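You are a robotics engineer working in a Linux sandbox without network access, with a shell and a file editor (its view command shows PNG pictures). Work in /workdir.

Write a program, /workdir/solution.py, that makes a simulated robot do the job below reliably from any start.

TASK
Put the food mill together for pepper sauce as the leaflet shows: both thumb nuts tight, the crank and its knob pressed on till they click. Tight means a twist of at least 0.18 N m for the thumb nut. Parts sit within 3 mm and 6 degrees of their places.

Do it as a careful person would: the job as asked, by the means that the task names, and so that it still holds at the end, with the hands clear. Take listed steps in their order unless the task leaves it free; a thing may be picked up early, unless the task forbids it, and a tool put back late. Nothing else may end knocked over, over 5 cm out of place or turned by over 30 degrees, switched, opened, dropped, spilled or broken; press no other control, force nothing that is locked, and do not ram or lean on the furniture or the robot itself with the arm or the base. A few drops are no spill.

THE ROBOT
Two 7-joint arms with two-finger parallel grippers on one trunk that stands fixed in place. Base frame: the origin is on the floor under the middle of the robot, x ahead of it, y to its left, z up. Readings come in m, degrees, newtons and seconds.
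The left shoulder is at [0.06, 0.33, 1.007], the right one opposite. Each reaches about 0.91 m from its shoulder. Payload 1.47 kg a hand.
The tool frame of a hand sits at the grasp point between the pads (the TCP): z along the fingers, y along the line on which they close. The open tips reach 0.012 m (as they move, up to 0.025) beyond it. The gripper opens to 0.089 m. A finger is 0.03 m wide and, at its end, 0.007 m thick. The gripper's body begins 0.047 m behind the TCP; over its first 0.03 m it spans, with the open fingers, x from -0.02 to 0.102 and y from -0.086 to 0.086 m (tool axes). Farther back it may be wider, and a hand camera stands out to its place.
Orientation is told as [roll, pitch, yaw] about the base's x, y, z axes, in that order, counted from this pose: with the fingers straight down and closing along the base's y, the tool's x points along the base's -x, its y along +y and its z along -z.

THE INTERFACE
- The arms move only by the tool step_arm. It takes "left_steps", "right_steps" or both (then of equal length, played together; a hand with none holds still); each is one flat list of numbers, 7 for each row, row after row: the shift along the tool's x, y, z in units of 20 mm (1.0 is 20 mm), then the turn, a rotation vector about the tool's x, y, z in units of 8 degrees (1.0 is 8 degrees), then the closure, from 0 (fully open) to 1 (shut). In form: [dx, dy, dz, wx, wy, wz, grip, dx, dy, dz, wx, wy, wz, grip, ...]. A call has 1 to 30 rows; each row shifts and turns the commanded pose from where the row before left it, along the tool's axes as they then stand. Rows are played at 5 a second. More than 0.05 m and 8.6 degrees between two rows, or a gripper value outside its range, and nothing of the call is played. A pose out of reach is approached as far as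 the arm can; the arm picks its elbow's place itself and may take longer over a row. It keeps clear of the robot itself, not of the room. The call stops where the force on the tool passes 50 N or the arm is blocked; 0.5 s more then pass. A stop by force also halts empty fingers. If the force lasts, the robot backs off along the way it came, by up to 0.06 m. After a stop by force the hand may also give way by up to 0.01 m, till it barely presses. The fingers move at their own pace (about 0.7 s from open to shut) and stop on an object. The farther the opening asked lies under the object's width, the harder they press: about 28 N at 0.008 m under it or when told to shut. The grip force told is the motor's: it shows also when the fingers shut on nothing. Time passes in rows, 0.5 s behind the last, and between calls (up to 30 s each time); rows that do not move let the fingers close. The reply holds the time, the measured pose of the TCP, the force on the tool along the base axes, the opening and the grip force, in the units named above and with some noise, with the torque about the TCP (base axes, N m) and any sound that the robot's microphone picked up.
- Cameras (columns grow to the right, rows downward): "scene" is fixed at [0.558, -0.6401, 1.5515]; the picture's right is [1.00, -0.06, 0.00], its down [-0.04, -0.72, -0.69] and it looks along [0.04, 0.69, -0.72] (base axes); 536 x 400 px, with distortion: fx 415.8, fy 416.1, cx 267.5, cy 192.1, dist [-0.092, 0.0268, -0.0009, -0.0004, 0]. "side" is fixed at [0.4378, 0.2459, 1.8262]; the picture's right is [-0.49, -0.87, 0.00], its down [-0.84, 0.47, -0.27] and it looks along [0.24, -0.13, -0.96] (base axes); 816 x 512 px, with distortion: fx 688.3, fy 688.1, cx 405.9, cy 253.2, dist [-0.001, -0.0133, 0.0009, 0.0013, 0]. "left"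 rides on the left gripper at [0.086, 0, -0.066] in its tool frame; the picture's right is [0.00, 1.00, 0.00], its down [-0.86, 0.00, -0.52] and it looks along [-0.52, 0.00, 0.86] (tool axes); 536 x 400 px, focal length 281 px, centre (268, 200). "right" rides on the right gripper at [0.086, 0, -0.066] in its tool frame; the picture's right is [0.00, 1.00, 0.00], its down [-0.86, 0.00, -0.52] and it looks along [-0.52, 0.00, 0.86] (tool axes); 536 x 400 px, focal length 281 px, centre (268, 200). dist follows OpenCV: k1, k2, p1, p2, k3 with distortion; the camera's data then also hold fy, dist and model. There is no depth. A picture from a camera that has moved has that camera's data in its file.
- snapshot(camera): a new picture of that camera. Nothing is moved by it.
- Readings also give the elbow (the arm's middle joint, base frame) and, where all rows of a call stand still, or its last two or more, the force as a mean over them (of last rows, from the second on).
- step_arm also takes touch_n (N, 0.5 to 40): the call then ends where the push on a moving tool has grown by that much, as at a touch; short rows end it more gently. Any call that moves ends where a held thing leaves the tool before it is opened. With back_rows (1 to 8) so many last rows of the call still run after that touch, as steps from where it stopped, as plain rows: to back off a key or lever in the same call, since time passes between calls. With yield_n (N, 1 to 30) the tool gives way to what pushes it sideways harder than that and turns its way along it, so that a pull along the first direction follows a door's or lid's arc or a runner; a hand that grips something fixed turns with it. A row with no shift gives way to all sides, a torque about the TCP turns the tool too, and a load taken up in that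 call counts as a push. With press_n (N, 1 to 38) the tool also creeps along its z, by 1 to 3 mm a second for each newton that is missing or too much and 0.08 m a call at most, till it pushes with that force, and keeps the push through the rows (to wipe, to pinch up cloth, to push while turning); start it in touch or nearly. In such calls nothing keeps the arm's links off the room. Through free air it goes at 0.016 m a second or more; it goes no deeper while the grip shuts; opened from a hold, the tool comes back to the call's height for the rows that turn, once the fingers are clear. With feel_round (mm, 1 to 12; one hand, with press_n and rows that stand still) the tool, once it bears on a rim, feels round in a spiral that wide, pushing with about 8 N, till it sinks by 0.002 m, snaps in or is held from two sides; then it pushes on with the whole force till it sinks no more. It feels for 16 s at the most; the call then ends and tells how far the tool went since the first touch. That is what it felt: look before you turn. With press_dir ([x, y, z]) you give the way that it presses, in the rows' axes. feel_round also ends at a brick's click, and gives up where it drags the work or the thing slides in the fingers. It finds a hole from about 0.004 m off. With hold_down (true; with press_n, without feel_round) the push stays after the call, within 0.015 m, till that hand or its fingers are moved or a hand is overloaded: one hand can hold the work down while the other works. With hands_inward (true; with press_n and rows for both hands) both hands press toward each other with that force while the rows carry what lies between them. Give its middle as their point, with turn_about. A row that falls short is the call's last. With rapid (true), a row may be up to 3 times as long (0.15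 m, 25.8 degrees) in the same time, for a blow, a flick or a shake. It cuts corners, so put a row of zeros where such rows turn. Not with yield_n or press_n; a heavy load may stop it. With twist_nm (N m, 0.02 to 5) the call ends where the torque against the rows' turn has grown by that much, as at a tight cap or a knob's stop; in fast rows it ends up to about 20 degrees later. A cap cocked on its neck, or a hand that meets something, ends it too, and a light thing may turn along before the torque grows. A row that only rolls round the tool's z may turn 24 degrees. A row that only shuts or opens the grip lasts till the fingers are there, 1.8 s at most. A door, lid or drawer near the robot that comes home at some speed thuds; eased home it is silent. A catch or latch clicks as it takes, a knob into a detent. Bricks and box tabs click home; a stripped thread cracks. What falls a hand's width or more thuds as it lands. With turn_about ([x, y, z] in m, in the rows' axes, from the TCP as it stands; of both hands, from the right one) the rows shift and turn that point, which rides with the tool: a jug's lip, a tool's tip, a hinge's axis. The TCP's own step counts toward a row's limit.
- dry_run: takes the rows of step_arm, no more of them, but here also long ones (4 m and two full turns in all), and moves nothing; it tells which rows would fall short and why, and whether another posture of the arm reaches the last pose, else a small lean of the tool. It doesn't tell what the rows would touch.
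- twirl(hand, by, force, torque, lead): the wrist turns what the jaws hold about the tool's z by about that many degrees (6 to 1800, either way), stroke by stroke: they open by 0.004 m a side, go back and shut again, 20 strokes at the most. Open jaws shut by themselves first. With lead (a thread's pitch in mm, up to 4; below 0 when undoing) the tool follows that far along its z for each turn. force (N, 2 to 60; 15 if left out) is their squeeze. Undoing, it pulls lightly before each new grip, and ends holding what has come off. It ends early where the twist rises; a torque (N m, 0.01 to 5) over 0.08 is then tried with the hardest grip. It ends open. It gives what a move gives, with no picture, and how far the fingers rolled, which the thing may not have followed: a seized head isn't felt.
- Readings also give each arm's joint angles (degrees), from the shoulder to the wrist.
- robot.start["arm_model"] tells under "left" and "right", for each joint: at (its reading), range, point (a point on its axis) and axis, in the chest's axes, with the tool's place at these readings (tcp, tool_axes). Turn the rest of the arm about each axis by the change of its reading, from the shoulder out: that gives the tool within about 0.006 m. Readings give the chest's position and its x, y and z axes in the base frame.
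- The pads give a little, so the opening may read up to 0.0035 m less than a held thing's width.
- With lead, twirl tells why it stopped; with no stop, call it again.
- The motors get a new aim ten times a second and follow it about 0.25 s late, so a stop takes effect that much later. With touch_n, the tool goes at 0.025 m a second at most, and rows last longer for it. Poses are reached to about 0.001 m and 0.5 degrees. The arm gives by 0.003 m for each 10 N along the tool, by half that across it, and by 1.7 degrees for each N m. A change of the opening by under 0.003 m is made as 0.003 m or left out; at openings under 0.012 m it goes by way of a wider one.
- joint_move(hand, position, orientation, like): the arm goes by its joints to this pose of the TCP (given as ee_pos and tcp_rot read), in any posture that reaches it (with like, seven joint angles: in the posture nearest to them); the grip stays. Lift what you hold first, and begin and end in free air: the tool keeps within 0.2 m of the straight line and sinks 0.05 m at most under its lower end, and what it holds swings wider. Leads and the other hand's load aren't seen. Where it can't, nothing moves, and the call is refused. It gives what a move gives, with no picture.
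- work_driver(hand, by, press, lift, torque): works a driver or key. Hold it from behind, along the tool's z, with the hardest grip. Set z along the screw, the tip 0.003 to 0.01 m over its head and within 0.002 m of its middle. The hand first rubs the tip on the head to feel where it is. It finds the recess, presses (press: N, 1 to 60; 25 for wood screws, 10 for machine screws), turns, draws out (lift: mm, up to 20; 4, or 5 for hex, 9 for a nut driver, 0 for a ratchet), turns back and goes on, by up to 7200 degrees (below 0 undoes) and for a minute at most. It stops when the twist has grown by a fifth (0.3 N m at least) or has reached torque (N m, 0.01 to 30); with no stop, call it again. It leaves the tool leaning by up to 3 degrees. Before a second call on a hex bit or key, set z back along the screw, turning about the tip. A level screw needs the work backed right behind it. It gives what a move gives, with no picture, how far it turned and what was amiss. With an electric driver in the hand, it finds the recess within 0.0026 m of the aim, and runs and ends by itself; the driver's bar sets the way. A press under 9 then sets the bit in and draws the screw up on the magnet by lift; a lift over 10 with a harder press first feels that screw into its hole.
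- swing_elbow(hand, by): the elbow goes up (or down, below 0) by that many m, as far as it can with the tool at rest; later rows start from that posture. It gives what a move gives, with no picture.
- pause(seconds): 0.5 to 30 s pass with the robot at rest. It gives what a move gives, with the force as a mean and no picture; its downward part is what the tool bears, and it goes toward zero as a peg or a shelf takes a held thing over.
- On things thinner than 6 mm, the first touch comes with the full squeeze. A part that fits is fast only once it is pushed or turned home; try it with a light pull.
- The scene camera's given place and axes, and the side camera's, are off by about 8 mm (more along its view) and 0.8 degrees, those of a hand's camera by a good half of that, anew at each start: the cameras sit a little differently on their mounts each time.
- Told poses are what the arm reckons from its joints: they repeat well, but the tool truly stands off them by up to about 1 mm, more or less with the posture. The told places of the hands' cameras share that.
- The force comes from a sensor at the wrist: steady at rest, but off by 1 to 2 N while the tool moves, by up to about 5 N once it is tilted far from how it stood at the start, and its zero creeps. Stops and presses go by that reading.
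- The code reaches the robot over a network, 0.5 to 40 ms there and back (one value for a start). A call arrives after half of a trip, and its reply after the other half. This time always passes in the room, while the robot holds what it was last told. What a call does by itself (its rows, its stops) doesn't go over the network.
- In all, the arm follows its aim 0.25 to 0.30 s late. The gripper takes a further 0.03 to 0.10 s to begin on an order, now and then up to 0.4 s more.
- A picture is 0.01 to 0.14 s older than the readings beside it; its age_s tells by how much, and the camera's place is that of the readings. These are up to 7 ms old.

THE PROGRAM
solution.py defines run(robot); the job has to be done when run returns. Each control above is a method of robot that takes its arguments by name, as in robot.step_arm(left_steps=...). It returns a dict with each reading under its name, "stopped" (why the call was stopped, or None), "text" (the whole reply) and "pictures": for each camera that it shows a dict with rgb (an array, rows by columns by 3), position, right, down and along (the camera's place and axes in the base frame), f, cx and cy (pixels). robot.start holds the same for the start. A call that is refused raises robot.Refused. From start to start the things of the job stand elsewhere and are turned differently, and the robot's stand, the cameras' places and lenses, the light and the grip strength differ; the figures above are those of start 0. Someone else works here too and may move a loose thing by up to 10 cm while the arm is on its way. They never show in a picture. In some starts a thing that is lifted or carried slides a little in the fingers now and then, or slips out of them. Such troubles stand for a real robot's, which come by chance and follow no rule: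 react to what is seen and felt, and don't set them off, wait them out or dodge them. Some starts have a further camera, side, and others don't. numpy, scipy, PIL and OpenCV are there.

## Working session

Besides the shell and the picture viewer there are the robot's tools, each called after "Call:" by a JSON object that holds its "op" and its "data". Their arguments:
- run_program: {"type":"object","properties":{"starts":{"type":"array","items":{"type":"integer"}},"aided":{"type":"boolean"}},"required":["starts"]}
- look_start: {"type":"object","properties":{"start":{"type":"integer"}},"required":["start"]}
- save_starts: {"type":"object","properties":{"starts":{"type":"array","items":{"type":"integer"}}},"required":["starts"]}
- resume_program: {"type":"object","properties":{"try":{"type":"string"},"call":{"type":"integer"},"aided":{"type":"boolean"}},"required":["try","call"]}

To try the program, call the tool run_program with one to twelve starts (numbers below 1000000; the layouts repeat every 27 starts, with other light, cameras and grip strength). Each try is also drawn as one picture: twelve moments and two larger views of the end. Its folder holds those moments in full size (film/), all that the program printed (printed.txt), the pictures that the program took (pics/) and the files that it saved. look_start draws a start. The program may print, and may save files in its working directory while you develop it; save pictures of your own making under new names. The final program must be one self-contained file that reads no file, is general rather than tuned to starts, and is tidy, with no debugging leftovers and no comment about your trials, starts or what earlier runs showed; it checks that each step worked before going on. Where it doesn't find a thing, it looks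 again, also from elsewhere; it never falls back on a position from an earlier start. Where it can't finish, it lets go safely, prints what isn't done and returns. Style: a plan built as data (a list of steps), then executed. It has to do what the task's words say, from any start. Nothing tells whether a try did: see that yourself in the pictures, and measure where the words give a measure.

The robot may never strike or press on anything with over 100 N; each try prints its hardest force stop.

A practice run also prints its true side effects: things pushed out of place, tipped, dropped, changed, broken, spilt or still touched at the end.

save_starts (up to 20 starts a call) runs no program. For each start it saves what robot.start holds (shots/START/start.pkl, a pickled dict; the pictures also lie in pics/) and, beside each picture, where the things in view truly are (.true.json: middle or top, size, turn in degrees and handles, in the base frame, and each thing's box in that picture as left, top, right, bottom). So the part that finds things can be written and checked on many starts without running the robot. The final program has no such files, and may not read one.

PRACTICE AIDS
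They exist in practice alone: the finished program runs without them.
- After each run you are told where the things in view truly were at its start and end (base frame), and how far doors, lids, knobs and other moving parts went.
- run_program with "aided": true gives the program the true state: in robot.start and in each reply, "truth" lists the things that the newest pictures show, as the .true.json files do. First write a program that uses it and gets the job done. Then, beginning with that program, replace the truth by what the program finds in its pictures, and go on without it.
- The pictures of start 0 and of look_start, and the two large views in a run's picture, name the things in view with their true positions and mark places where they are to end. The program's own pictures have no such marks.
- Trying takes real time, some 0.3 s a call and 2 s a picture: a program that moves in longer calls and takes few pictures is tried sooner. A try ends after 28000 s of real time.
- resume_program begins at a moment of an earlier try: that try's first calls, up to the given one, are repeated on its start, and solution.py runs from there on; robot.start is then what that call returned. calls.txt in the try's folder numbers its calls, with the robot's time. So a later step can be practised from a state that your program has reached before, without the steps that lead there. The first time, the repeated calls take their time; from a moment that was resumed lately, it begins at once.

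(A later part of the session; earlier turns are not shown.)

View /tmp/m_side0.png

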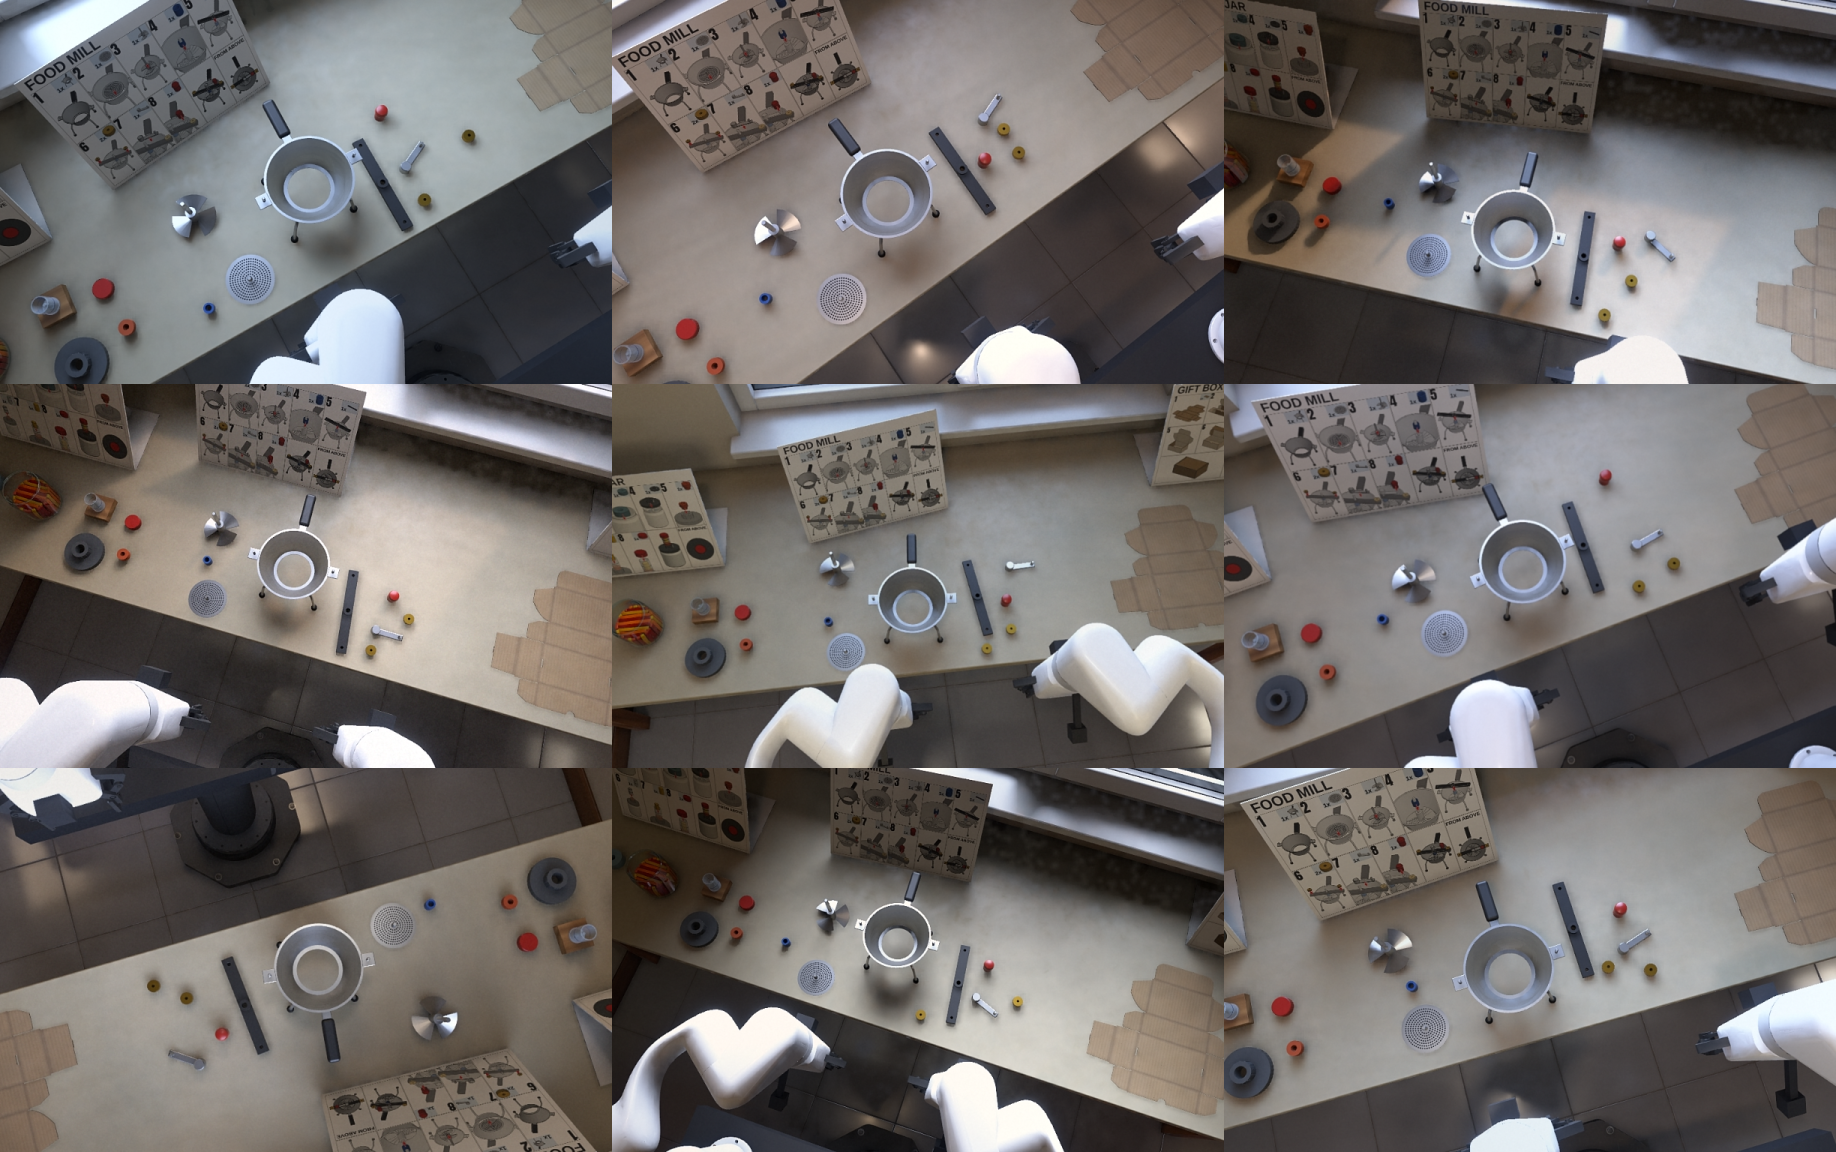

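View /tmp/m_scene1.png

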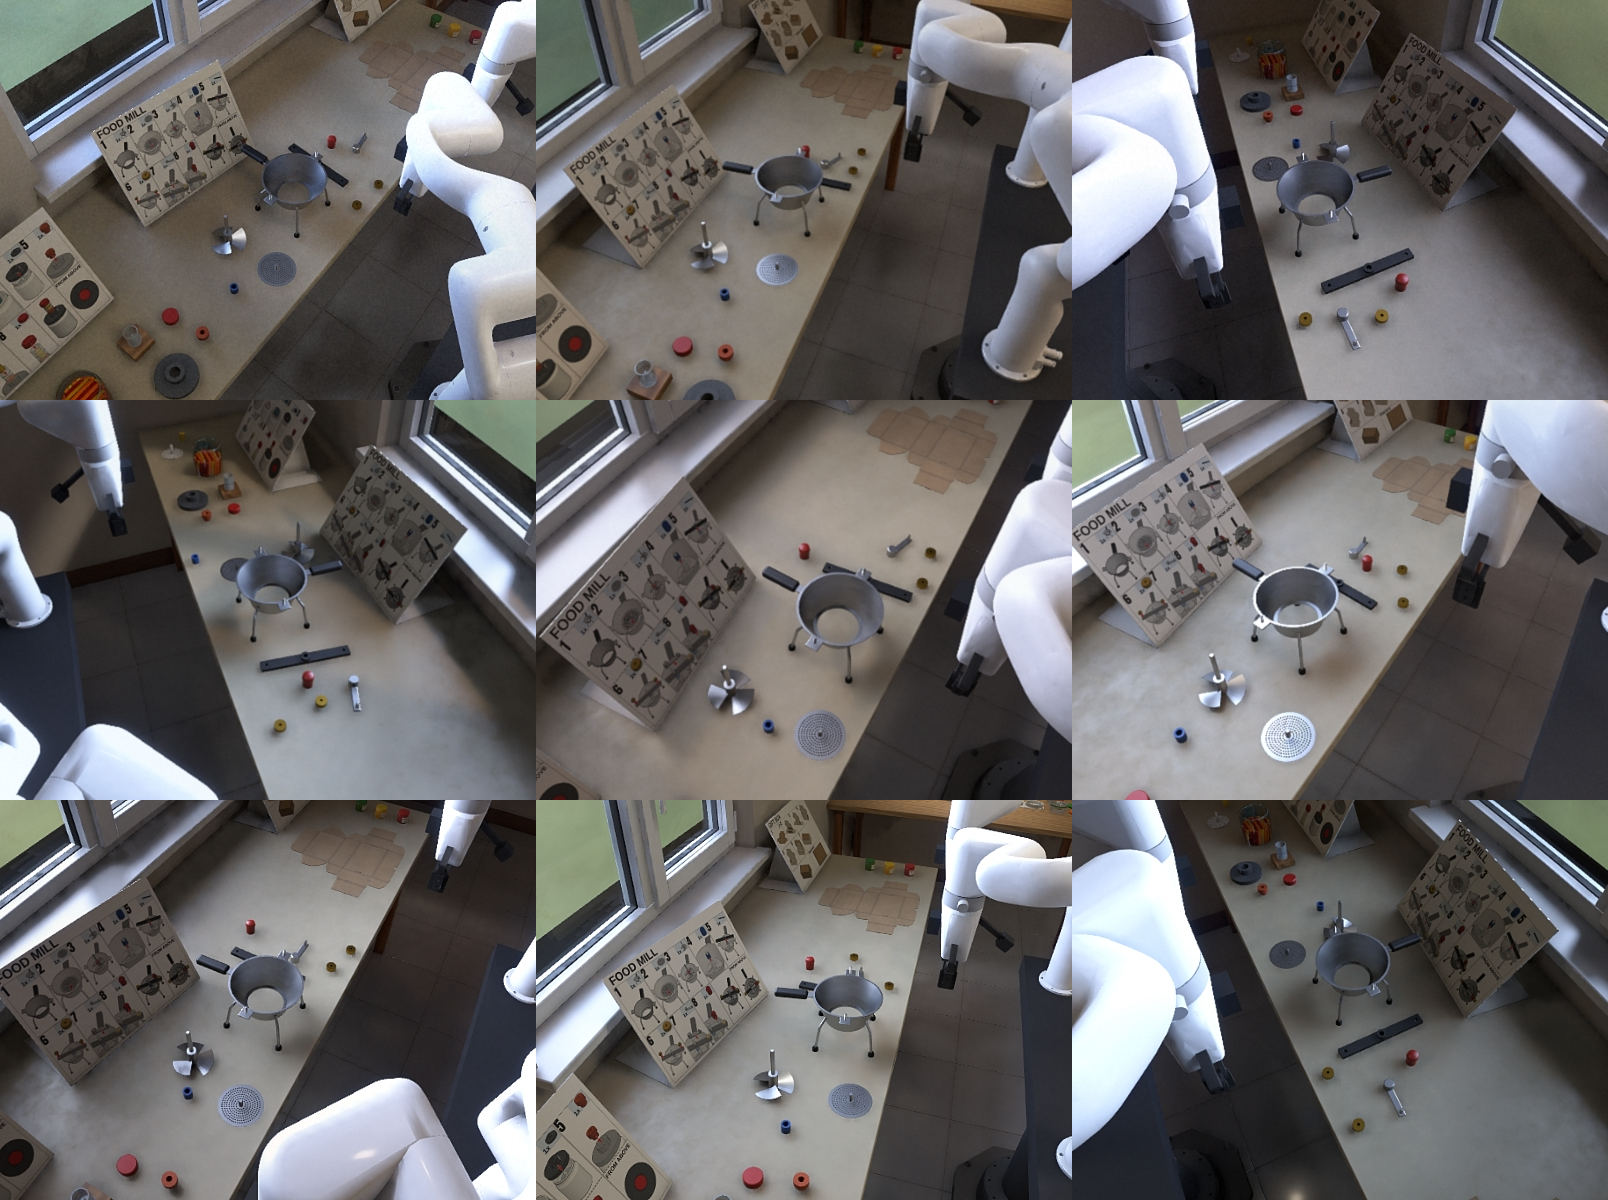

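```bash
mkdir -p /workdir/dev && cd /workdir && cat > dev/kin.py <<'E'
import numpy as np, pickle
from scipy.spatial.transform import Rotation as Rot
from scipy.optimize import least_squares
R0=np.diag([-1.,1,-1])
def rpy(r): return Rot.from_euler('xyz',r,degrees=True).as_matrix()@R0
class Arm:
    def __init__(s,start,h):
        m=start['arm_model'][h]; s.m=m
        s.at=np.array(m['at']); s.rng=np.array(m['range']); s.pt=np.array(m['point'])+start['chest position']; s.ax=np.array(m['axis']); s.ax/=np.linalg.norm(s.ax,axis=1)[:,None]
        s.tcp=np.array(m['tcp'])+start['chest position']; s.R=np.array(m['tool_axes']).T
    def fk(s,q):
        R=np.eye(3); t=np.zeros(3)
        Rs=Rot.from_rotvec(s.ax*np.radians(q-s.at)[:,None]).as_matrix()
        for i in range(7):
            t=t+R@(s.pt[i]-Rs[i]@s.pt[i]); R=R@Rs[i]
        return R@s.tcp+t,R@s.R
    def ik(s,p,R,q0=None):
        q0=s.at if q0 is None else q0
        def f(q):
            a,B=s.fk(q); return np.r_[(a-p)*1000,Rot.from_matrix(B@R.T).as_rotvec()*1000,(q-q0)*1e-3]
        r=least_squares(f,q0,bounds=(s.rng[:,0],s.rng[:,1]),max_nfev=100)
        return r.x,np.linalg.norm(r.fun[:6])
if __name__=='__main__':
    st=pickle.load(open('/workdir/shots/0/start.pkl','rb'))
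    A=Arm(st,'left')
    print(np.linalg.norm(np.diff(A.pt,axis=0),axis=1),np.linalg.norm(A.tcp-A.pt[-1]))
    for z in(.75,.85,.9,.95,1.0,1.05):
        for tilt in (0,10,20,30,45):
            for r in np.arange(.6,1,.01):
                q,e=A.ik(np.array([.06+r,.33,z]),rpy([0,-tilt,0]))
                if e>.5: break
            print(z,tilt,round(r-.01,2),end=' | ')
        print()
E
python3 dev/kin.py
cat > solution.py <<'E'
import numpy as np, time, pickle
from scipy.spatial.transform import Rotation as Rot
R0=np.diag([-1.,1,-1])
def rpy(r): return Rot.from_euler('xyz',r,degrees=True).as_matrix()@R0
def run(robot):
    st={'r':robot.start}
    def move(h,p,e,g=0):
        r=st['r']; p0=np.array(r[h+'_ee_pos']); A=rpy(r[h+'_tcp_rot']); B=rpy(e); p=np.array(p)
        w=Rot.from_matrix(A.T@B).as_rotvec()
        n=int(max(np.linalg.norm(p-p0)/.04,np.degrees(np.linalg.norm(w))/8))+1
        rows=[]
        for i in range(n):
            Ri=A@Rot.from_rotvec(w*i/n).as_matrix()
            rows+=list(Ri.T@(p-p0)/n/.02)+list(np.degrees(w)/n/8)+[g]
        t=time.time()
        r=robot.step_arm(**{h+'_steps':[float(x) for x in rows]}); st['r']=r
        print(h,p,e,'->',r[h+'_ee_pos'],r[h+'_tcp_rot'],r[h+'_joint angles'],r['stopped'],list(r['pictures']),r['time_s'],round(time.time()-t,2))
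        return r
    def snap(c):
        t=time.time(); r=robot.snapshot(camera=c); print('snap',list(r),time.time()-t); return r
    r=move('left',[.6,.3,1.1],[0,-20,0]); print(r['text'])
    snap('left')
    for y in (.42,.3,.18):
        move('left',[.88,y,1.05],[0,-25,0]); snap('left')
    for y in (.18,.3,.42):
        move('left',[.88,y,.94],[0,-15,0]); snap('left')
    move('left',[.7,.3,1.0],[0,0,0]); snap('left')
    move('left',[.7,.12,.97],[0,0,0]); snap('left')
    move('left',[.7,.335,.95],[0,0,0]); 
    move('left',[.745,.335,.88],[0,0,0]); snap('left')
    move('left',[.7,.335,.83],[0,-35,0]); snap('left')
    move('left',[.586,.292,.82],[0,0,0]); snap('left')
    move('left',[.573,.391,.79],[0,0,0]); snap('left')
    move('right',[.6,-.15,1.0],[0,0,0]); snap('right')
    move('right',[.648,-.139,.80],[0,0,0]); snap('right')
    move('right',[.63,-.05,.80],[0,0,0]); snap('right')
    move('right',[.63,-.272,.79],[0,0,0]); snap('right')
    move('right',[.74,-.129,.81],[0,-15,0]); print(snap('right')['text'])
E
```

```text
[0.         0.29303257 0.05250905 0.3511401  0.         0.12314954] 0.1498010680869801
0.75 0 0.72 | 0.75 10 0.76 | 0.75 20 0.8 | 0.75 30 0.83 | 0.75 45 0.62 | 
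0.85 0 0.71 | 0.85 10 0.76 | 0.85 20 0.8 | 0.85 30 0.83 | 0.85 45 0.6 | 
0.9 0 0.7 | 0.9 10 0.75 | 0.9 20 0.79 | 0.9 30 0.83 | 0.9 45 0.87 | 
0.95 0 0.69 | 0.95 10 0.74 | 0.95 20 0.78 | 0.95 30 0.82 | 0.95 45 0.87 | 
1.0 0 0.67 | 1.0 10 0.72 | 1.0 20 0.77 | 1.0 30 0.81 | 1.0 45 0.86 | 
1.05 0 0.65 | 1.05 10 0.7 | 1.05 20 0.75 | 1.05 30 0.79 | 1.05 45 0.85 | 
```

Call:
{"op": "run_program", "data": {"starts": [0], "aided": true}}

```text
start 0: the program ran to its end; ended at 33 s after 37 calls; force stops 0; side effects: none; picture: runs/003_start0/film.png
truly, at the start (base frame, m): food mill bowl middle [0.733, 0.098, 0.815], turned -92.0 degrees; sieve disc middle [0.586, 0.292, 0.751], turned 176.0 degrees; mill paddle middle [0.76, 0.335, 0.799], turned -60.0 degrees; spacer sleeve middle [0.573, 0.391, 0.751], turned 155.0 degrees; cross bar middle [0.63, -0.05, 0.748], turned -2.0 degrees; thumb nut middle [0.554, -0.109, 0.748], turned 179.0 degrees; thumb nut middle [0.63, -0.272, 0.748], turned 161.0 degrees; mill crank middle [0.648, -0.139, 0.751], turned -65.0 degrees; crank knob middle [0.767, -0.129, 0.759], turned -169.0 degrees
truly, at the end (base frame, m): food mill bowl middle [0.732, 0.102, 0.815], turned -94.0 degrees; sieve disc middle [0.586, 0.292, 0.751], turned 176.0 degrees; mill paddle middle [0.717, 0.365, 0.799], turned -57.0 degrees; spacer sleeve middle [0.573, 0.391, 0.751], turned 155.0 degrees; cross bar middle [0.63, -0.05, 0.748], turned -2.0 degrees; thumb nut middle [0.554, -0.109, 0.748], turned 179.0 degrees; thumb nut middle [0.63, -0.272, 0.748], turned 161.0 degrees; mill crank middle [0.648, -0.139, 0.751], turned -65.0 degrees; crank knob middle [0.767, -0.129, 0.759], turned -169.0 degrees; rubber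 bung middle [0.618, 0.549, 0.753], turned 180.0 degrees; airlock cap middle [0.713, 0.564, 0.748], turned 180.0 degrees; jar lid middle [0.598, 0.659, 0.757], turned 180.0 degrees; airlock middle [0.728, 0.664, 0.779], turned 180.0 degrees; drying block middle [0.728, 0.664, 0.751], turned -90.0 degrees; gift box left inner wall middle [0.649, -0.479, 0.741], turned to -0.0 degrees (shut 90.0, open 0.0); gift box left wall top middle [0.649, -0.51, 0.741], turned to -0.0 degrees (shut 90.0, open 0.0)
truly, parts that move: gift box left inner wall turns from 90 (shut) to 0 (open) degrees: -0 at the start, -0 to -0 on the way, -0 at the end; gift box left wall top turns from 90 (shut) to 0 (open) degrees: -0 at the start, -0 to -0 on the way, -0 at the end; gift box left outer wall turns from 90 (shut) to 0 (open) degrees: -0 at the start, -0 to -0 on the way, -0 at the end; gift box left front ear turns from 90 (shut) to 0 (open) degrees: -0 at the start, -0 to -0 on the way, -0 at the end
4.2, 58.8, -45.7, 92.9, -157.9] None [] 11.0 1.15
snap ['stopped', 'text', 'taken', 'truth', 'pictures'] 0.34305739402770996
left [0.7  0.12 0.97] [0, 0, 0] -> [0.7006, 0.1192, 0.9712] [-0.3, 0.0, 0.1] [175.3, -59.4, -116.4, 44.5, -50.5, 95.4, -145.4] None [] 12.8 0.97
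snap ['stopped', 'text', 'taken', 'truth', 'pictures'] 0.43704819679260254
left [0.7   0.335 0.95 ] [0, 0, 0] -> [0.6996, 0.3345, 0.951] [0.0, 0.2, -0.1] [142.3, -57.1, -106.7, 66.4, -53.5, 89.9, -156.5] None [] 14.6 0.95
left [0.745 0.335 0.88 ] [0, 0, 0] -> [0.7447, 0.336, 0.8794] [0.1, 0.3, 0.0] [152.3, -67.1, -112.5, 53.0, -58.5, 87.6, -160.1] None [] 16.6 1.26
snap ['stopped', 'text', 'taken', 'truth', 'pictures'] 0.3027818202972412
left [0.7   0.335 0.83 ] [0, -35, 0] -> [0.6999, 0.3352, 0.8304] [0.3, -35.4, -0.2] [121.8, -53.9, -116.3, 109.9, -96.3, 32.5, -119.1] None [] 18.3 0.95
snap ['stopped', 'text', 'taken', 'truth', 'pictures'] 0.47678494453430176
left [0.586 0.292 0.82 ] [0, 0, 0] -> [0.5858, 0.292, 0.8201] [-0.4, 0.1, 0.4] [123.4, -52.5, -106.8, 109.9, -56.6, 64.8, -139.7] None [] 19.9 0.89
snap ['stopped', 'text', 'taken', 'truth', 'pictures'] 0.3065454959869385
left [0.573 0.391 0.79 ] [0, 0, 0] -> [0.5748, 0.3903, 0.7905] [0.2, 0.1, -0.4] [113.2, -53.5, -109.8, 112.5, -59.7, 61.6, -149.1] None [] 21.8 1.07
snap ['stopped', 'text', 'taken', 'truth', 'pictures'] 0.3391585350036621
right [ 0.6  -0.15  1.  ] [0, 0, 0] -> [0.6, -0.1491, 1.0006] [0.1, 0.0, 0.0] [43.7, 20.9, -31.1, 87.5, 11.2, 74.6, -168.6] None [] 24.6 1.53
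snap ['stopped', 'text', 'taken', 'truth', 'pictures'] 0.4580545425415039
right [ 0.648 -0.139  0.8  ] [0, 0, 0] -> [0.6476, -0.1397, 0.7998] [0.1, 0.1, -0.1] [35.1, 41.5, -21.9, 89.0, 18.2, 53.0, -172.7] None [] 26.5 1.1
snap ['stopped', 'text', 'taken', 'truth', 'pictures'] 0.34171533584594727
right [ 0.63 -0.05  0.8 ] [0, 0, 0] -> [0.6291, -0.0501, 0.8006] [0.0, -0.2, 0.2] [40.5, 44.1, -19.2, 83.7, 16.1, 54.8, -163.2] None [] 27.6 0.88
snap ['stopped', 'text', 'taken', 'truth', 'pictures'] 0.30538511276245117
right [ 0.63  -0.272  0.79 ] [0, 0, 0] -> [0.6309, -0.2701, 0.7894] [-0.2, 0.0, 0.1] [8.7, 32.7, -3.0, 102.8, 2.0, 44.6, -175.3] None [] 30.2 1.64
snap ['stopped', 'text', 'taken', 'truth', 'pictures'] 0.42881131172180176
right [ 0.74  -0.129  0.81 ] [0, -15, 0] -> [0.7404, -0.1321, 0.8102] [0.0, -14.7, -0.1] [17.4, 47.5, -0.4, 78.0, -6.3, 40.7, -158.4] None [] 32.6 1.32
snap ['stopped', 'text', 'taken', 'truth', 'pictures'] 0.31826353073120117
taken
```

```bash
cd /workdir && ls runs runs/003_start0 runs/003_start0/pics; head -c 4500 runs/003_start0/printed.txt; cat > dev/mont.py <<'E'
import cv2,sys,numpy as np,os
# usage: mont.py out cols scale [crop x0,y0,x1,y1] files...
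out=sys.argv[1]; cols=int(sys.argv[2]); sc=float(sys.argv[3]); fs=sys.argv[4:]
crop=None
if ',' in fs[0]: crop=[int(v) for v in fs[0].split(',')]; fs=fs[1:]
ims=[]
for f in fs:
    im=cv2.imread(f)
    if crop: im=im[crop[1]:crop[3],crop[0]:crop[2]]
    im=cv2.resize(im,None,fx=sc,fy=sc,interpolation=cv2.INTER_CUBIC if sc>1 else cv2.INTER_AREA)
    if ims and im.shape!=ims[0].shape: im=cv2.resize(im,ims[0].shape[1::-1])
    cv2.putText(im,os.path.basename(f)[:-4],(3,14),0,.45,(0,255,255),1); ims.append(im)
while len(ims)%cols: ims.append(ims[0]*0)
cv2.imwrite(out,np.vstack([np.hstack(ims[i:i+cols]) for i in range(0,len(ims),cols)]))
E
```

```text
runs:
003_start0

runs/003_start0:
calls.txt
film
film.png
pics
printed.txt
solution.py

runs/003_start0/pics:
000_left.json
000_left.png
000_right.json
000_right.png
000_scene.json
000_scene.png
000_side.json
000_side.png
002_left.json
002_left.png
004_left.json
004_left.png
006_left.json
006_left.png
009_left.json
009_left.png
011_left.json
011_left.png
013_left.json
013_left.png
015_left.json
015_left.png
017_left.json
017_left.png
020_left.json
020_left.png
023_left.json
023_left.png
026_left.json
026_left.png
028_left.json
028_left.png
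030_left.json
030_left.png
033_right.json
033_right.png
035_right.json
035_right.png
037_right.json
037_right.png
040_right.json
040_right.png
042_right.json
042_right.png
left [0.6 0.3 1.1] [0, -20, 0] -> [0.5994, 0.3001, 1.1002] [0.2, -19.9, -0.2] [94.4, -26.4, -75.0, 104.0, -34.4, 66.0, -153.9] None [] 1.8 1.12
time_s: 1.8
left_ee_pos: [0.5994, 0.3001, 1.1002]
left_tcp_rot: [0.2, -19.9, -0.2]
left_wrist_force: [-0.2, -0.8, 0.1]
left_moment: [0.1, -0.02, 0.03]
left_width: 0.0888
left_grip_force: 0.0
left_joint angles: [94.4, -26.4, -75.0, 104.0, -34.4, 66.0, -153.9]
left_elbow: [0.12, 0.444, 1.2761]
right_ee_pos: [0.3631, -0.1451, 1.1373]
right_tcp_rot: [0.1, 0.0, 0.0]
right_wrist_force: [0.0, -0.3, 0.0]
right_moment: [0.04, 0.0, 0.0]
right_width: 0.0888
right_grip_force: 0.1
right_joint angles: [57.2, -23.8, -19.1, 110.6, -7.5, 91.9, -140.7]
right_elbow: [0.0352, -0.4011, 1.295]
left joints allow a turn about the tool's z of: [30.0, -340.0]
chest position: [-0.0001, -0.0002, 1.0072]
chest axes: [[1.0, 0.0, 0.0], [0.0, 1.0, 0.0], [0.0, 0.0, 1.0]]
snap ['stopped', 'text', 'taken', 'truth', 'pictures'] 0.39049363136291504
left [0.88 0.42 1.05] [0, -25, 0] -> [0.8269, 0.3974, 1.0594] [-0.2, -24.4, 0.0] [163.4, -62.3, -119.6, 23.0, -54.2, 80.5, -176.1] None [] 4.1 1.48
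snap ['stopped', 'text', 'taken', 'truth', 'pictures'] 0.3249475955963135
left [0.88 0.3  1.05] [0, -25, 0] -> [0.8289, 0.3908, 1.0584] [-0.1, -24.6, 0.1] [164.6, -62.7, -120.3, 22.1, -54.3, 80.4, -175.8] None [] 4.9 0.47
snap ['stopped', 'text', 'taken', 'truth', 'pictures'] 0.27301764488220215
left [0.88 0.18 1.05] [0, -25, 0] -> [0.8328, 0.3667, 1.0564] [-0.1, -24.9, 0.1] [167.1, -63.0, -121.4, 21.5, -54.3, 79.9, -174.0] None [] 6.3 0.84
snap ['stopped', 'text', 'taken', 'truth', 'pictures'] 0.407027006149292
left [0.88 0.18 0.94] [0, -15, 0] -> [0.8347, 0.3579, 1.0495] [0.0, -24.6, 0.3] [167.8, -63.4, -121.8, 21.9, -54.5, 79.5, -173.0] None [] 7.1 0.54
snap ['stopped', 'text', 'taken', 'truth', 'pictures'] 0.23716449737548828
left [0.88 0.3  0.94] [0, -15, 0] -> [0.8359, 0.357, 1.0447] [0.0, -24.4, 0.3] [167.7, -63.6, -121.7, 22.4, -54.7, 79.2, -172.6] None [] 8.0 0.48
snap ['stopped', 'text', 'taken', 'truth', 'pictures'] 0.2386019229888916
left [0.88 0.42 0.94] [0, -15, 0] -> [0.8355, 0.3578, 1.0425] [0.1, -24.2, 0.3] [168.6, -64.2, -122.5, 20.6, -54.3, 79.7, -173.4] None [] 8.8 0.52
snap ['stopped', 'text', 'taken', 'truth', 'pictures'] 0.24019169807434082
left [0.7 0.3 1. ] [0, 0, 0] -> [0.7003, 0.3003, 0.9994] [0.3, -0.2, -0.2] [150.9, -51.1, -114.2, 58.8, -45.7, 92.9, -157.9] None [] 11.0 1.15
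snap ['stopped', 'text', 'taken', 'truth', 'pictures'] 0.34305739402770996
left [0.7  0.12 0.97] [0, 0, 0] -> [0.7006, 0.1192, 0.9712] [-0.3, 0.0, 0.1] [175.3, -59.4, -116.4, 44.5, -50.5, 95.4, -145.4] None [] 12.8 0.97
snap ['stopped', 'text', 'taken', 'truth', 'pictures'] 0.43704819679260254
left [0.7   0.335 0.95 ] [0, 0, 0] -> [0.6996, 0.3345, 0.951] [0.0, 0.2, -0.1] [142.3, -57.1, -106.7, 66.4, -53.5, 89.9, -156.5] None [] 14.6 0.95
left [0.745 0.335 0.88 ] [0, 0, 0] -> [0.7447, 0.336, 0.8794] [0.1, 0.3, 0.0] [152.3, -67.1, -112.5, 53.0, -58.5, 87.6, -160.1] None [] 16.6 1.26
snap ['stopped', 'text', 'taken', 'truth', 'pictures'] 0.3027818202972412
left [0.7   0.335 0.83 ] [0, -35, 0] -> [0.6999, 0.3352, 0.8304] [0.3, -35.4, -0.2] [121.8, -53.9, -116.3, 109.9, -96.3, 32.5, -119.1] None [] 18.3 0.95
snap ['stopped', 'text', 'taken', 'truth', 'pictures'] 0.47678494453430176
left [0.586 0.292 0.82 ] [0, 0, 0] -> [0.5858, 0.292, 0.8201] [-0.4, 0.1, 0.4] [123.4, -52.5, -106.8, 109.9, -56.6, 64.8, -139.7] None [] 19.9 0.89
snap ['stopped', 'text', 'taken', 'truth', 'pictures'] 0.3065454959869385
left [0.573 0.391 0.79 ] [0, 0, 0] -> [0.5748, 0.3903, 0.7905] [0.2, 0.1, -0.4] [113.2, -53.5, -109.8, 112.5, -59.7, 61.6, -149.1] None [] 21.8 1.07
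snap ['stopped', 'text', 'taken', 'truth', 'pictures'] 0.3391585350036621
right [ 0.6  -0.15  1.  ] [0, 0, 0] -> [0.6, -0.1491, 1.0006] [0.1, 0.0, 0.0] [43.7, 20.9, -31.1, 87.5, 11.2, 74.6, -168.6] None [] 24.6 1.53
snap ['stopped', 'text', 'taken', 'truth', 'pictures'] 0.4580545425415039
right [ 0.648 -0.139  0.8  ] [0, 0, 0] -> [0.6476, -0.1397, 0.7998] [0.1, 0.1, -0.1] [35.1, 41.5, -21.9, 89.0, 18.2, 53.0, -172.7] None [] 26.5 1.1
snap ['stopped', 'text', 'taken', 'truth', 'pictures'] 0.34171533584594727
right [ 0.63 -0.05  0.8 ] [0, 0, 0] -> [0.6291, -0.0501, 0.8006] [0.0, -0.2, 0.2] [40.5, 44.1, -19.2, 83.7, 16.1, 54.8, -163.2] None [] 27.6 0.88
snap ['stopped', 'text', 'taken', 'truth', 'pictures'] 0.30538511276245117
right [ 0.63  -0.272  0.79 ] [0, 0, 0] -> [0.6309, -0.2701, 0.78
```

View /workdir/runs/003_start0/film.png

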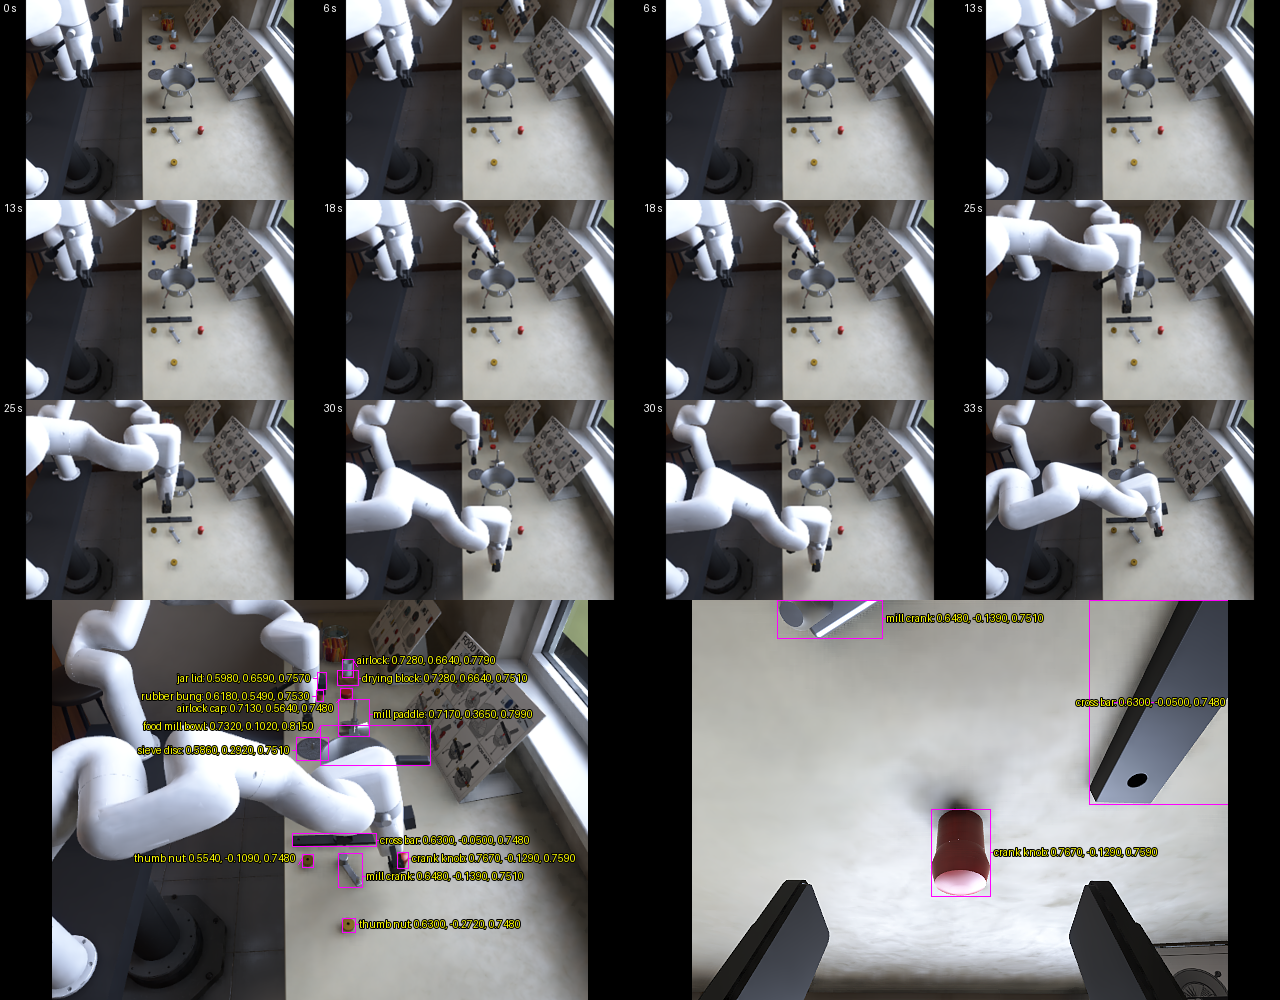

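```bash
cd /workdir/runs/003_start0/pics && python3 ../../../dev/mont.py /tmp/a.png 3 1.2 017_left.png 020_left.png 023_left.png 026_left.png 028_left.png 030_left.png 035_right.png 037_right.png 040_right.png;  python3 - <<'E'
import cv2,numpy as np
ims=[cv2.resize(cv2.imread(f)[::-1,::-1],None,fx=1.8,fy=1.8,interpolation=cv2.INTER_CUBIC) for f in('002_left.png','015_left.png')]
cv2.imwrite('/tmp/b.png',np.hstack(ims))
E
```

```text
(no output)
```

View /tmp/a.png

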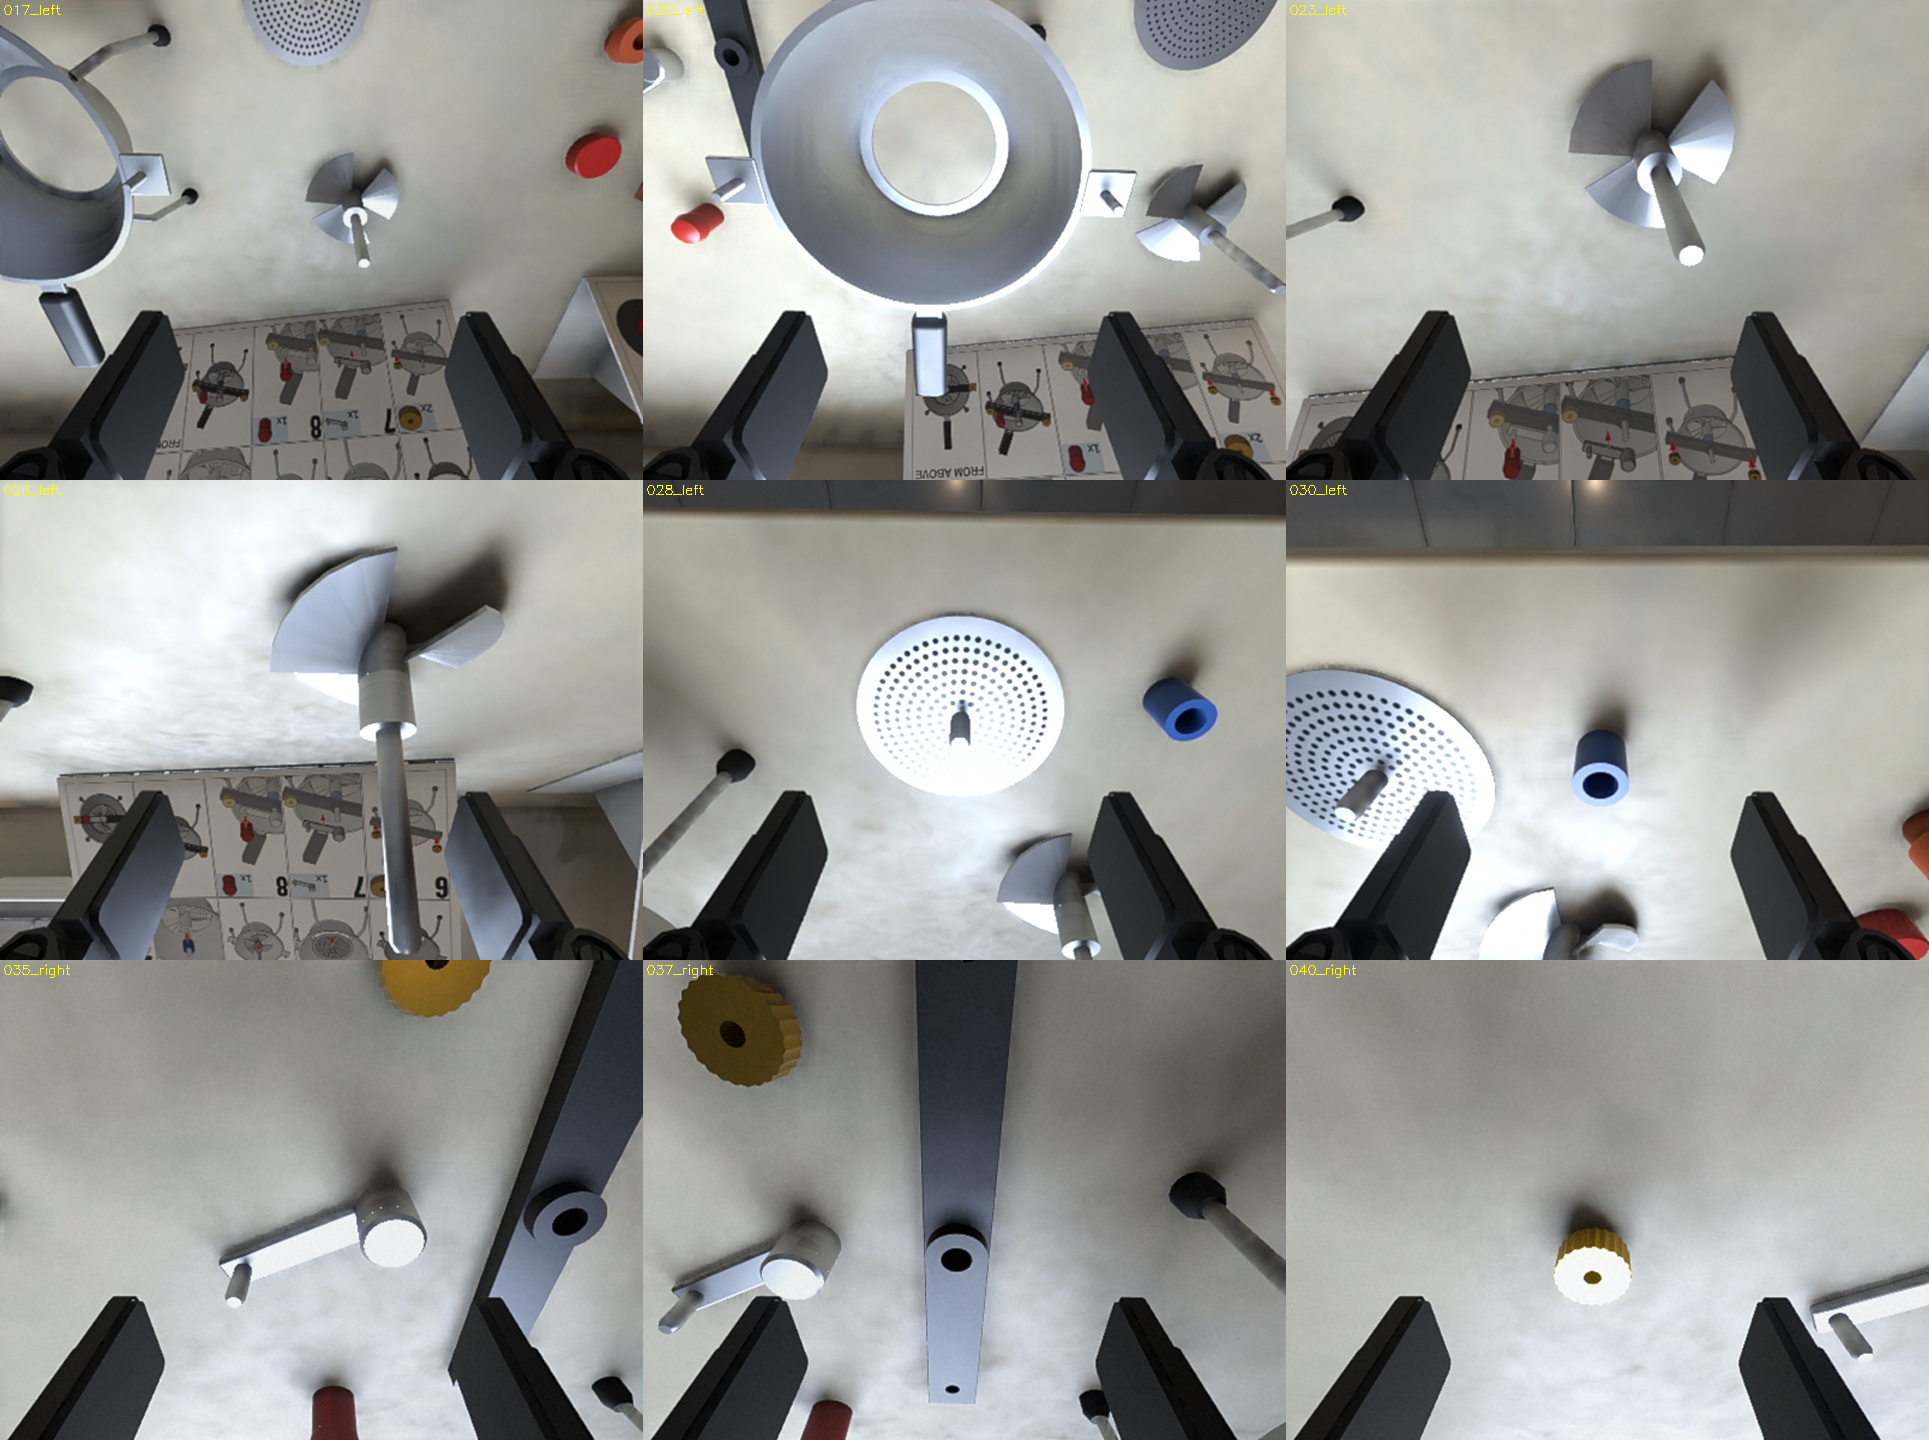

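View /tmp/b.png

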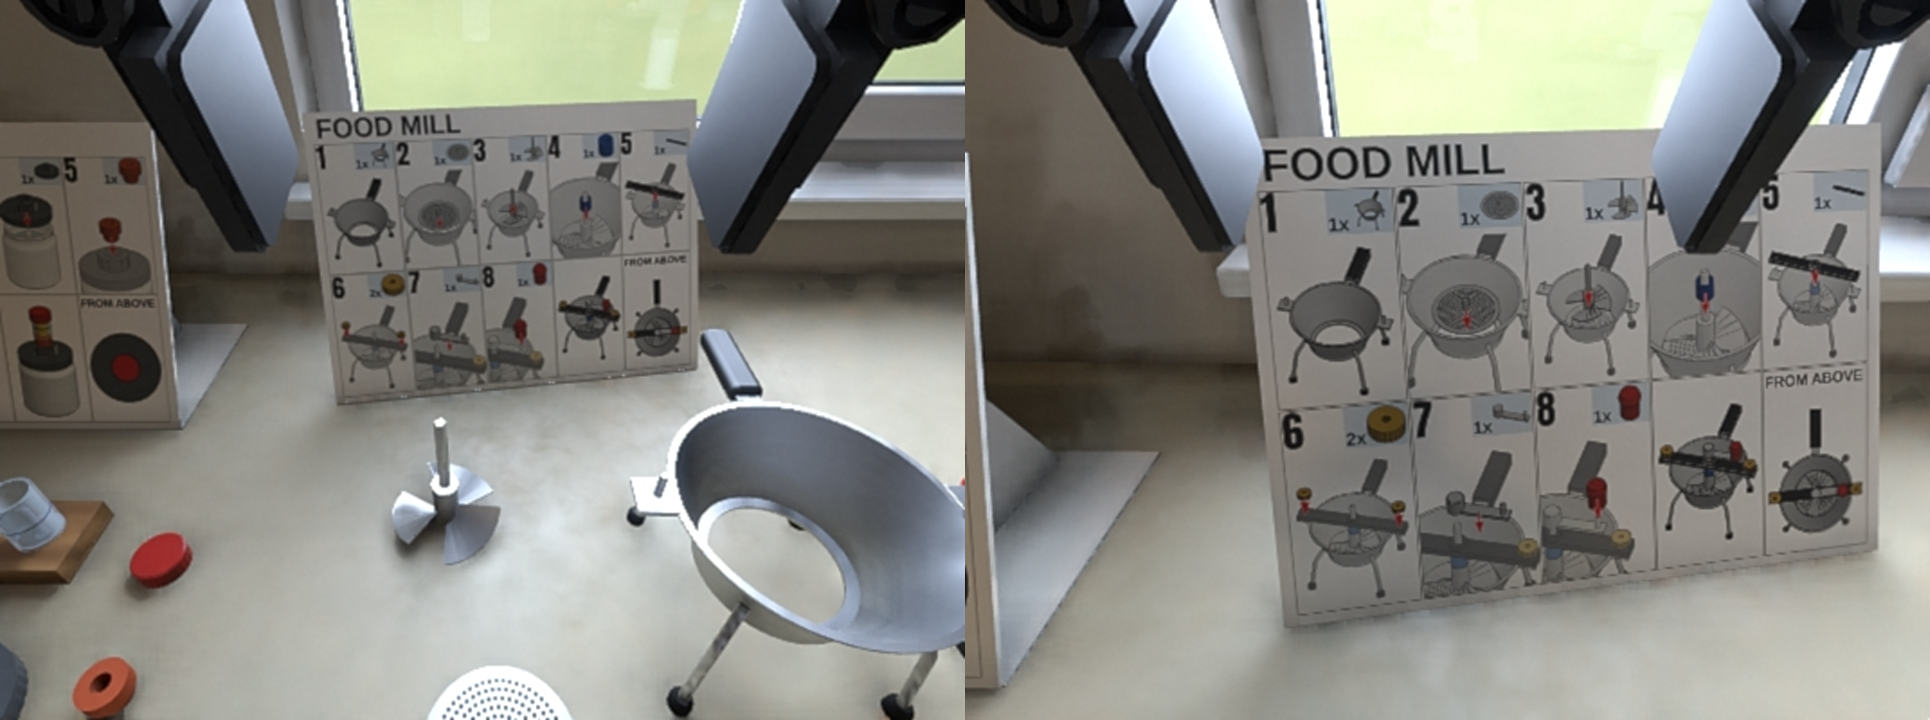

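```bash
cd /workdir
cat > dev/base.py <<'E'
import numpy as np, time, pickle, os, sys
from scipy.spatial.transform import Rotation as Rot
R0=np.diag([-1.,1,-1])
def rpy(r): return Rot.from_euler('xyz',r,degrees=True).as_matrix()@R0
def to_rpy(R): return [float(v) for v in Rot.from_matrix(R@R0).as_euler('xyz',degrees=True)]
def rz(a): return Rot.from_euler('z',a,degrees=True).as_matrix()
def ry(a): return Rot.from_euler('y',a,degrees=True).as_matrix()
def att(az,tilt,roll=0):
    "fingers lean outward toward azimuth az by tilt; camera on the outer side when roll=0"
    return rz(az)@ry(-tilt)@np.diag([1.,-1,-1])@rz(roll)
class H:
    def __init__(s,robot,name,log):
        s.robot=robot; s.n=name; s.r=robot.start; s.sync(); s.g=1-s.r[name+'_width']/.0888 if s.r[name+'_grip_force']<5 else 1; s.g=max(0,s.g); s.log=log
    def sync(s): s.p=s.pos; s.R=s.rot
    @property
    def pos(s): return np.array(s.r[s.n+'_ee_pos'])
    @property
    def rot(s): return rpy(s.r[s.n+'_tcp_rot'])
    def show(s,tag=''):
        r=s.r;n=s.n
        extra=[l for l in r['text'].split('\n') if not l.startswith(('left_','right_','chest','time_s','left joints','right joints'))]
        print(f"{r['time_s']:.1f}",n[0],tag,np.round(s.pos,4),'err',np.round((s.pos-s.p)*1000,1),np.round(np.degrees(Rot.from_matrix(s.rot@s.R.T).as_rotvec()),1),'F',r[n+'_wrist_force'],'M',r[n+'_moment'],'w',r[n+'_width'],r[n+'_grip_force'],r['stopped'] or '',extra or '')
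    def move(s,p=None,R=None,g=None,v=.035,w=8,hold=0,**kw):
        p=s.p if p is None else np.array(p,float); R=s.R if R is None else R
        if g is not None: s.g=g
        rv=Rot.from_matrix(s.R.T@R).as_rotvec()
        n=int(max(np.linalg.norm(p-s.p)/v,np.degrees(np.linalg.norm(rv))/w))+1
        rows=[]
        for i in range(n):
            Ri=s.R@Rot.from_rotvec(rv*i/n).as_matrix()
            rows.append(list(Ri.T@(p-s.p)/n/.02)+list(np.degrees(rv)/n/8)+[s.g])
        rows+=[[0]*6+[s.g]]*hold
        for i in range(0,len(rows),30):
            s.r=s.robot.step_arm(**{s.n+'_steps':[float(x) for r in rows[i:i+30] for x in r]},**kw)
            if s.r['stopped']: break
        s.p=p; s.R=R
        return s.r
    def jm(s,p,R,like):
        s.r=s.robot.joint_move(hand=s.n,position=[float(x) for x in p],orientation=to_rpy(R),like=like); s.p=np.array(p,float); s.R=R
    def pause(s,t=.5): s.r=s.robot.pause(seconds=t)
    def snap(s,tag='',cam=None):
        r=s.robot.snapshot(camera=cam or s.n); pic=r['pictures'][cam or s.n]
        s.log.append(dict(tag=tag,cam=cam or s.n,pic=dict(pic),r={k:v for k,v in s.r.items() if k not in('pictures','text','truth')},truth=r.get('truth')))
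        return r
E
cat > dev/e1.py <<'E'
def run(robot):
    print(os.getcwd(),os.path.exists('/workdir/dev/kin.py'),os.cpu_count())
    log=[]
    try: go(robot,log)
    finally: pickle.dump(log,open('log.pkl','wb'))
def go(robot,log):
    L=H(robot,'left',log); R=H(robot,'right',log)
    for h,y in((L,.3),(R,-.2)):
        h.jm([.6,y,1.02],att(0,30),[0,10,0,100,0,60,0]); h.show('jm'); print(h.r[h.n+'_joint angles'])
        h.pause(); h.show('pause'); h.snap('over')
    for h,c in((L,[.586,.292,.75]),(R,[.63,-.2,.75])):
        for az,t,z in((0,30,.16),(0,0,.16),(50,0,.16),(-50,0,.16),(-100,0,.16),(-40,30,.16),(40,30,.16),(100,0,.16),(0,45,.16),(0,30,.06),(0,0,.06)):
            h.move(np.array(c)+[0,0,z],att(az,t)); h.show('mv'); h.pause(); h.show('  p'); h.snap('cal')
        print(h.r[h.n+'_joint angles'])
        h.move([.6,.33 if h is L else -.37,.86],att(0,20))
        for g in(0,.2,.4,.6,.7,.8,.9,1,0):
            h.move(g=g,hold=2); h.show(f'g{g}'); h.snap('fing')
        for d in([.0005,0,0],[.0005,0,0],[0,.0005,0],[0,.0005,0],[0,-.001,0],[-.001,0,0],[0,0,.0005],[0,0,-.0005]):
            h.move(h.p+d); h.show(str(d))
        h.move([.6,.3 if h is L else -.3,1.05],att(0,30))
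    # the left camera looks at the right gripper
    R.move([.45,-.08,1.05],att(0,0))
    L.move([.45,.2,1.0],att(-90,0,0)); L.show(); 
    L.move([.45,.18,1.1],att(-90,110,0)); L.show()
    for az,g in((0,0),(90,0),(90,.5),(90,1)):
        R.move(R=att(az,0),g=g,hold=3); L.r=R.r; L.snap('grip')
E
cat dev/base.py dev/e1.py > solution.py
```

```text
(no output)
```

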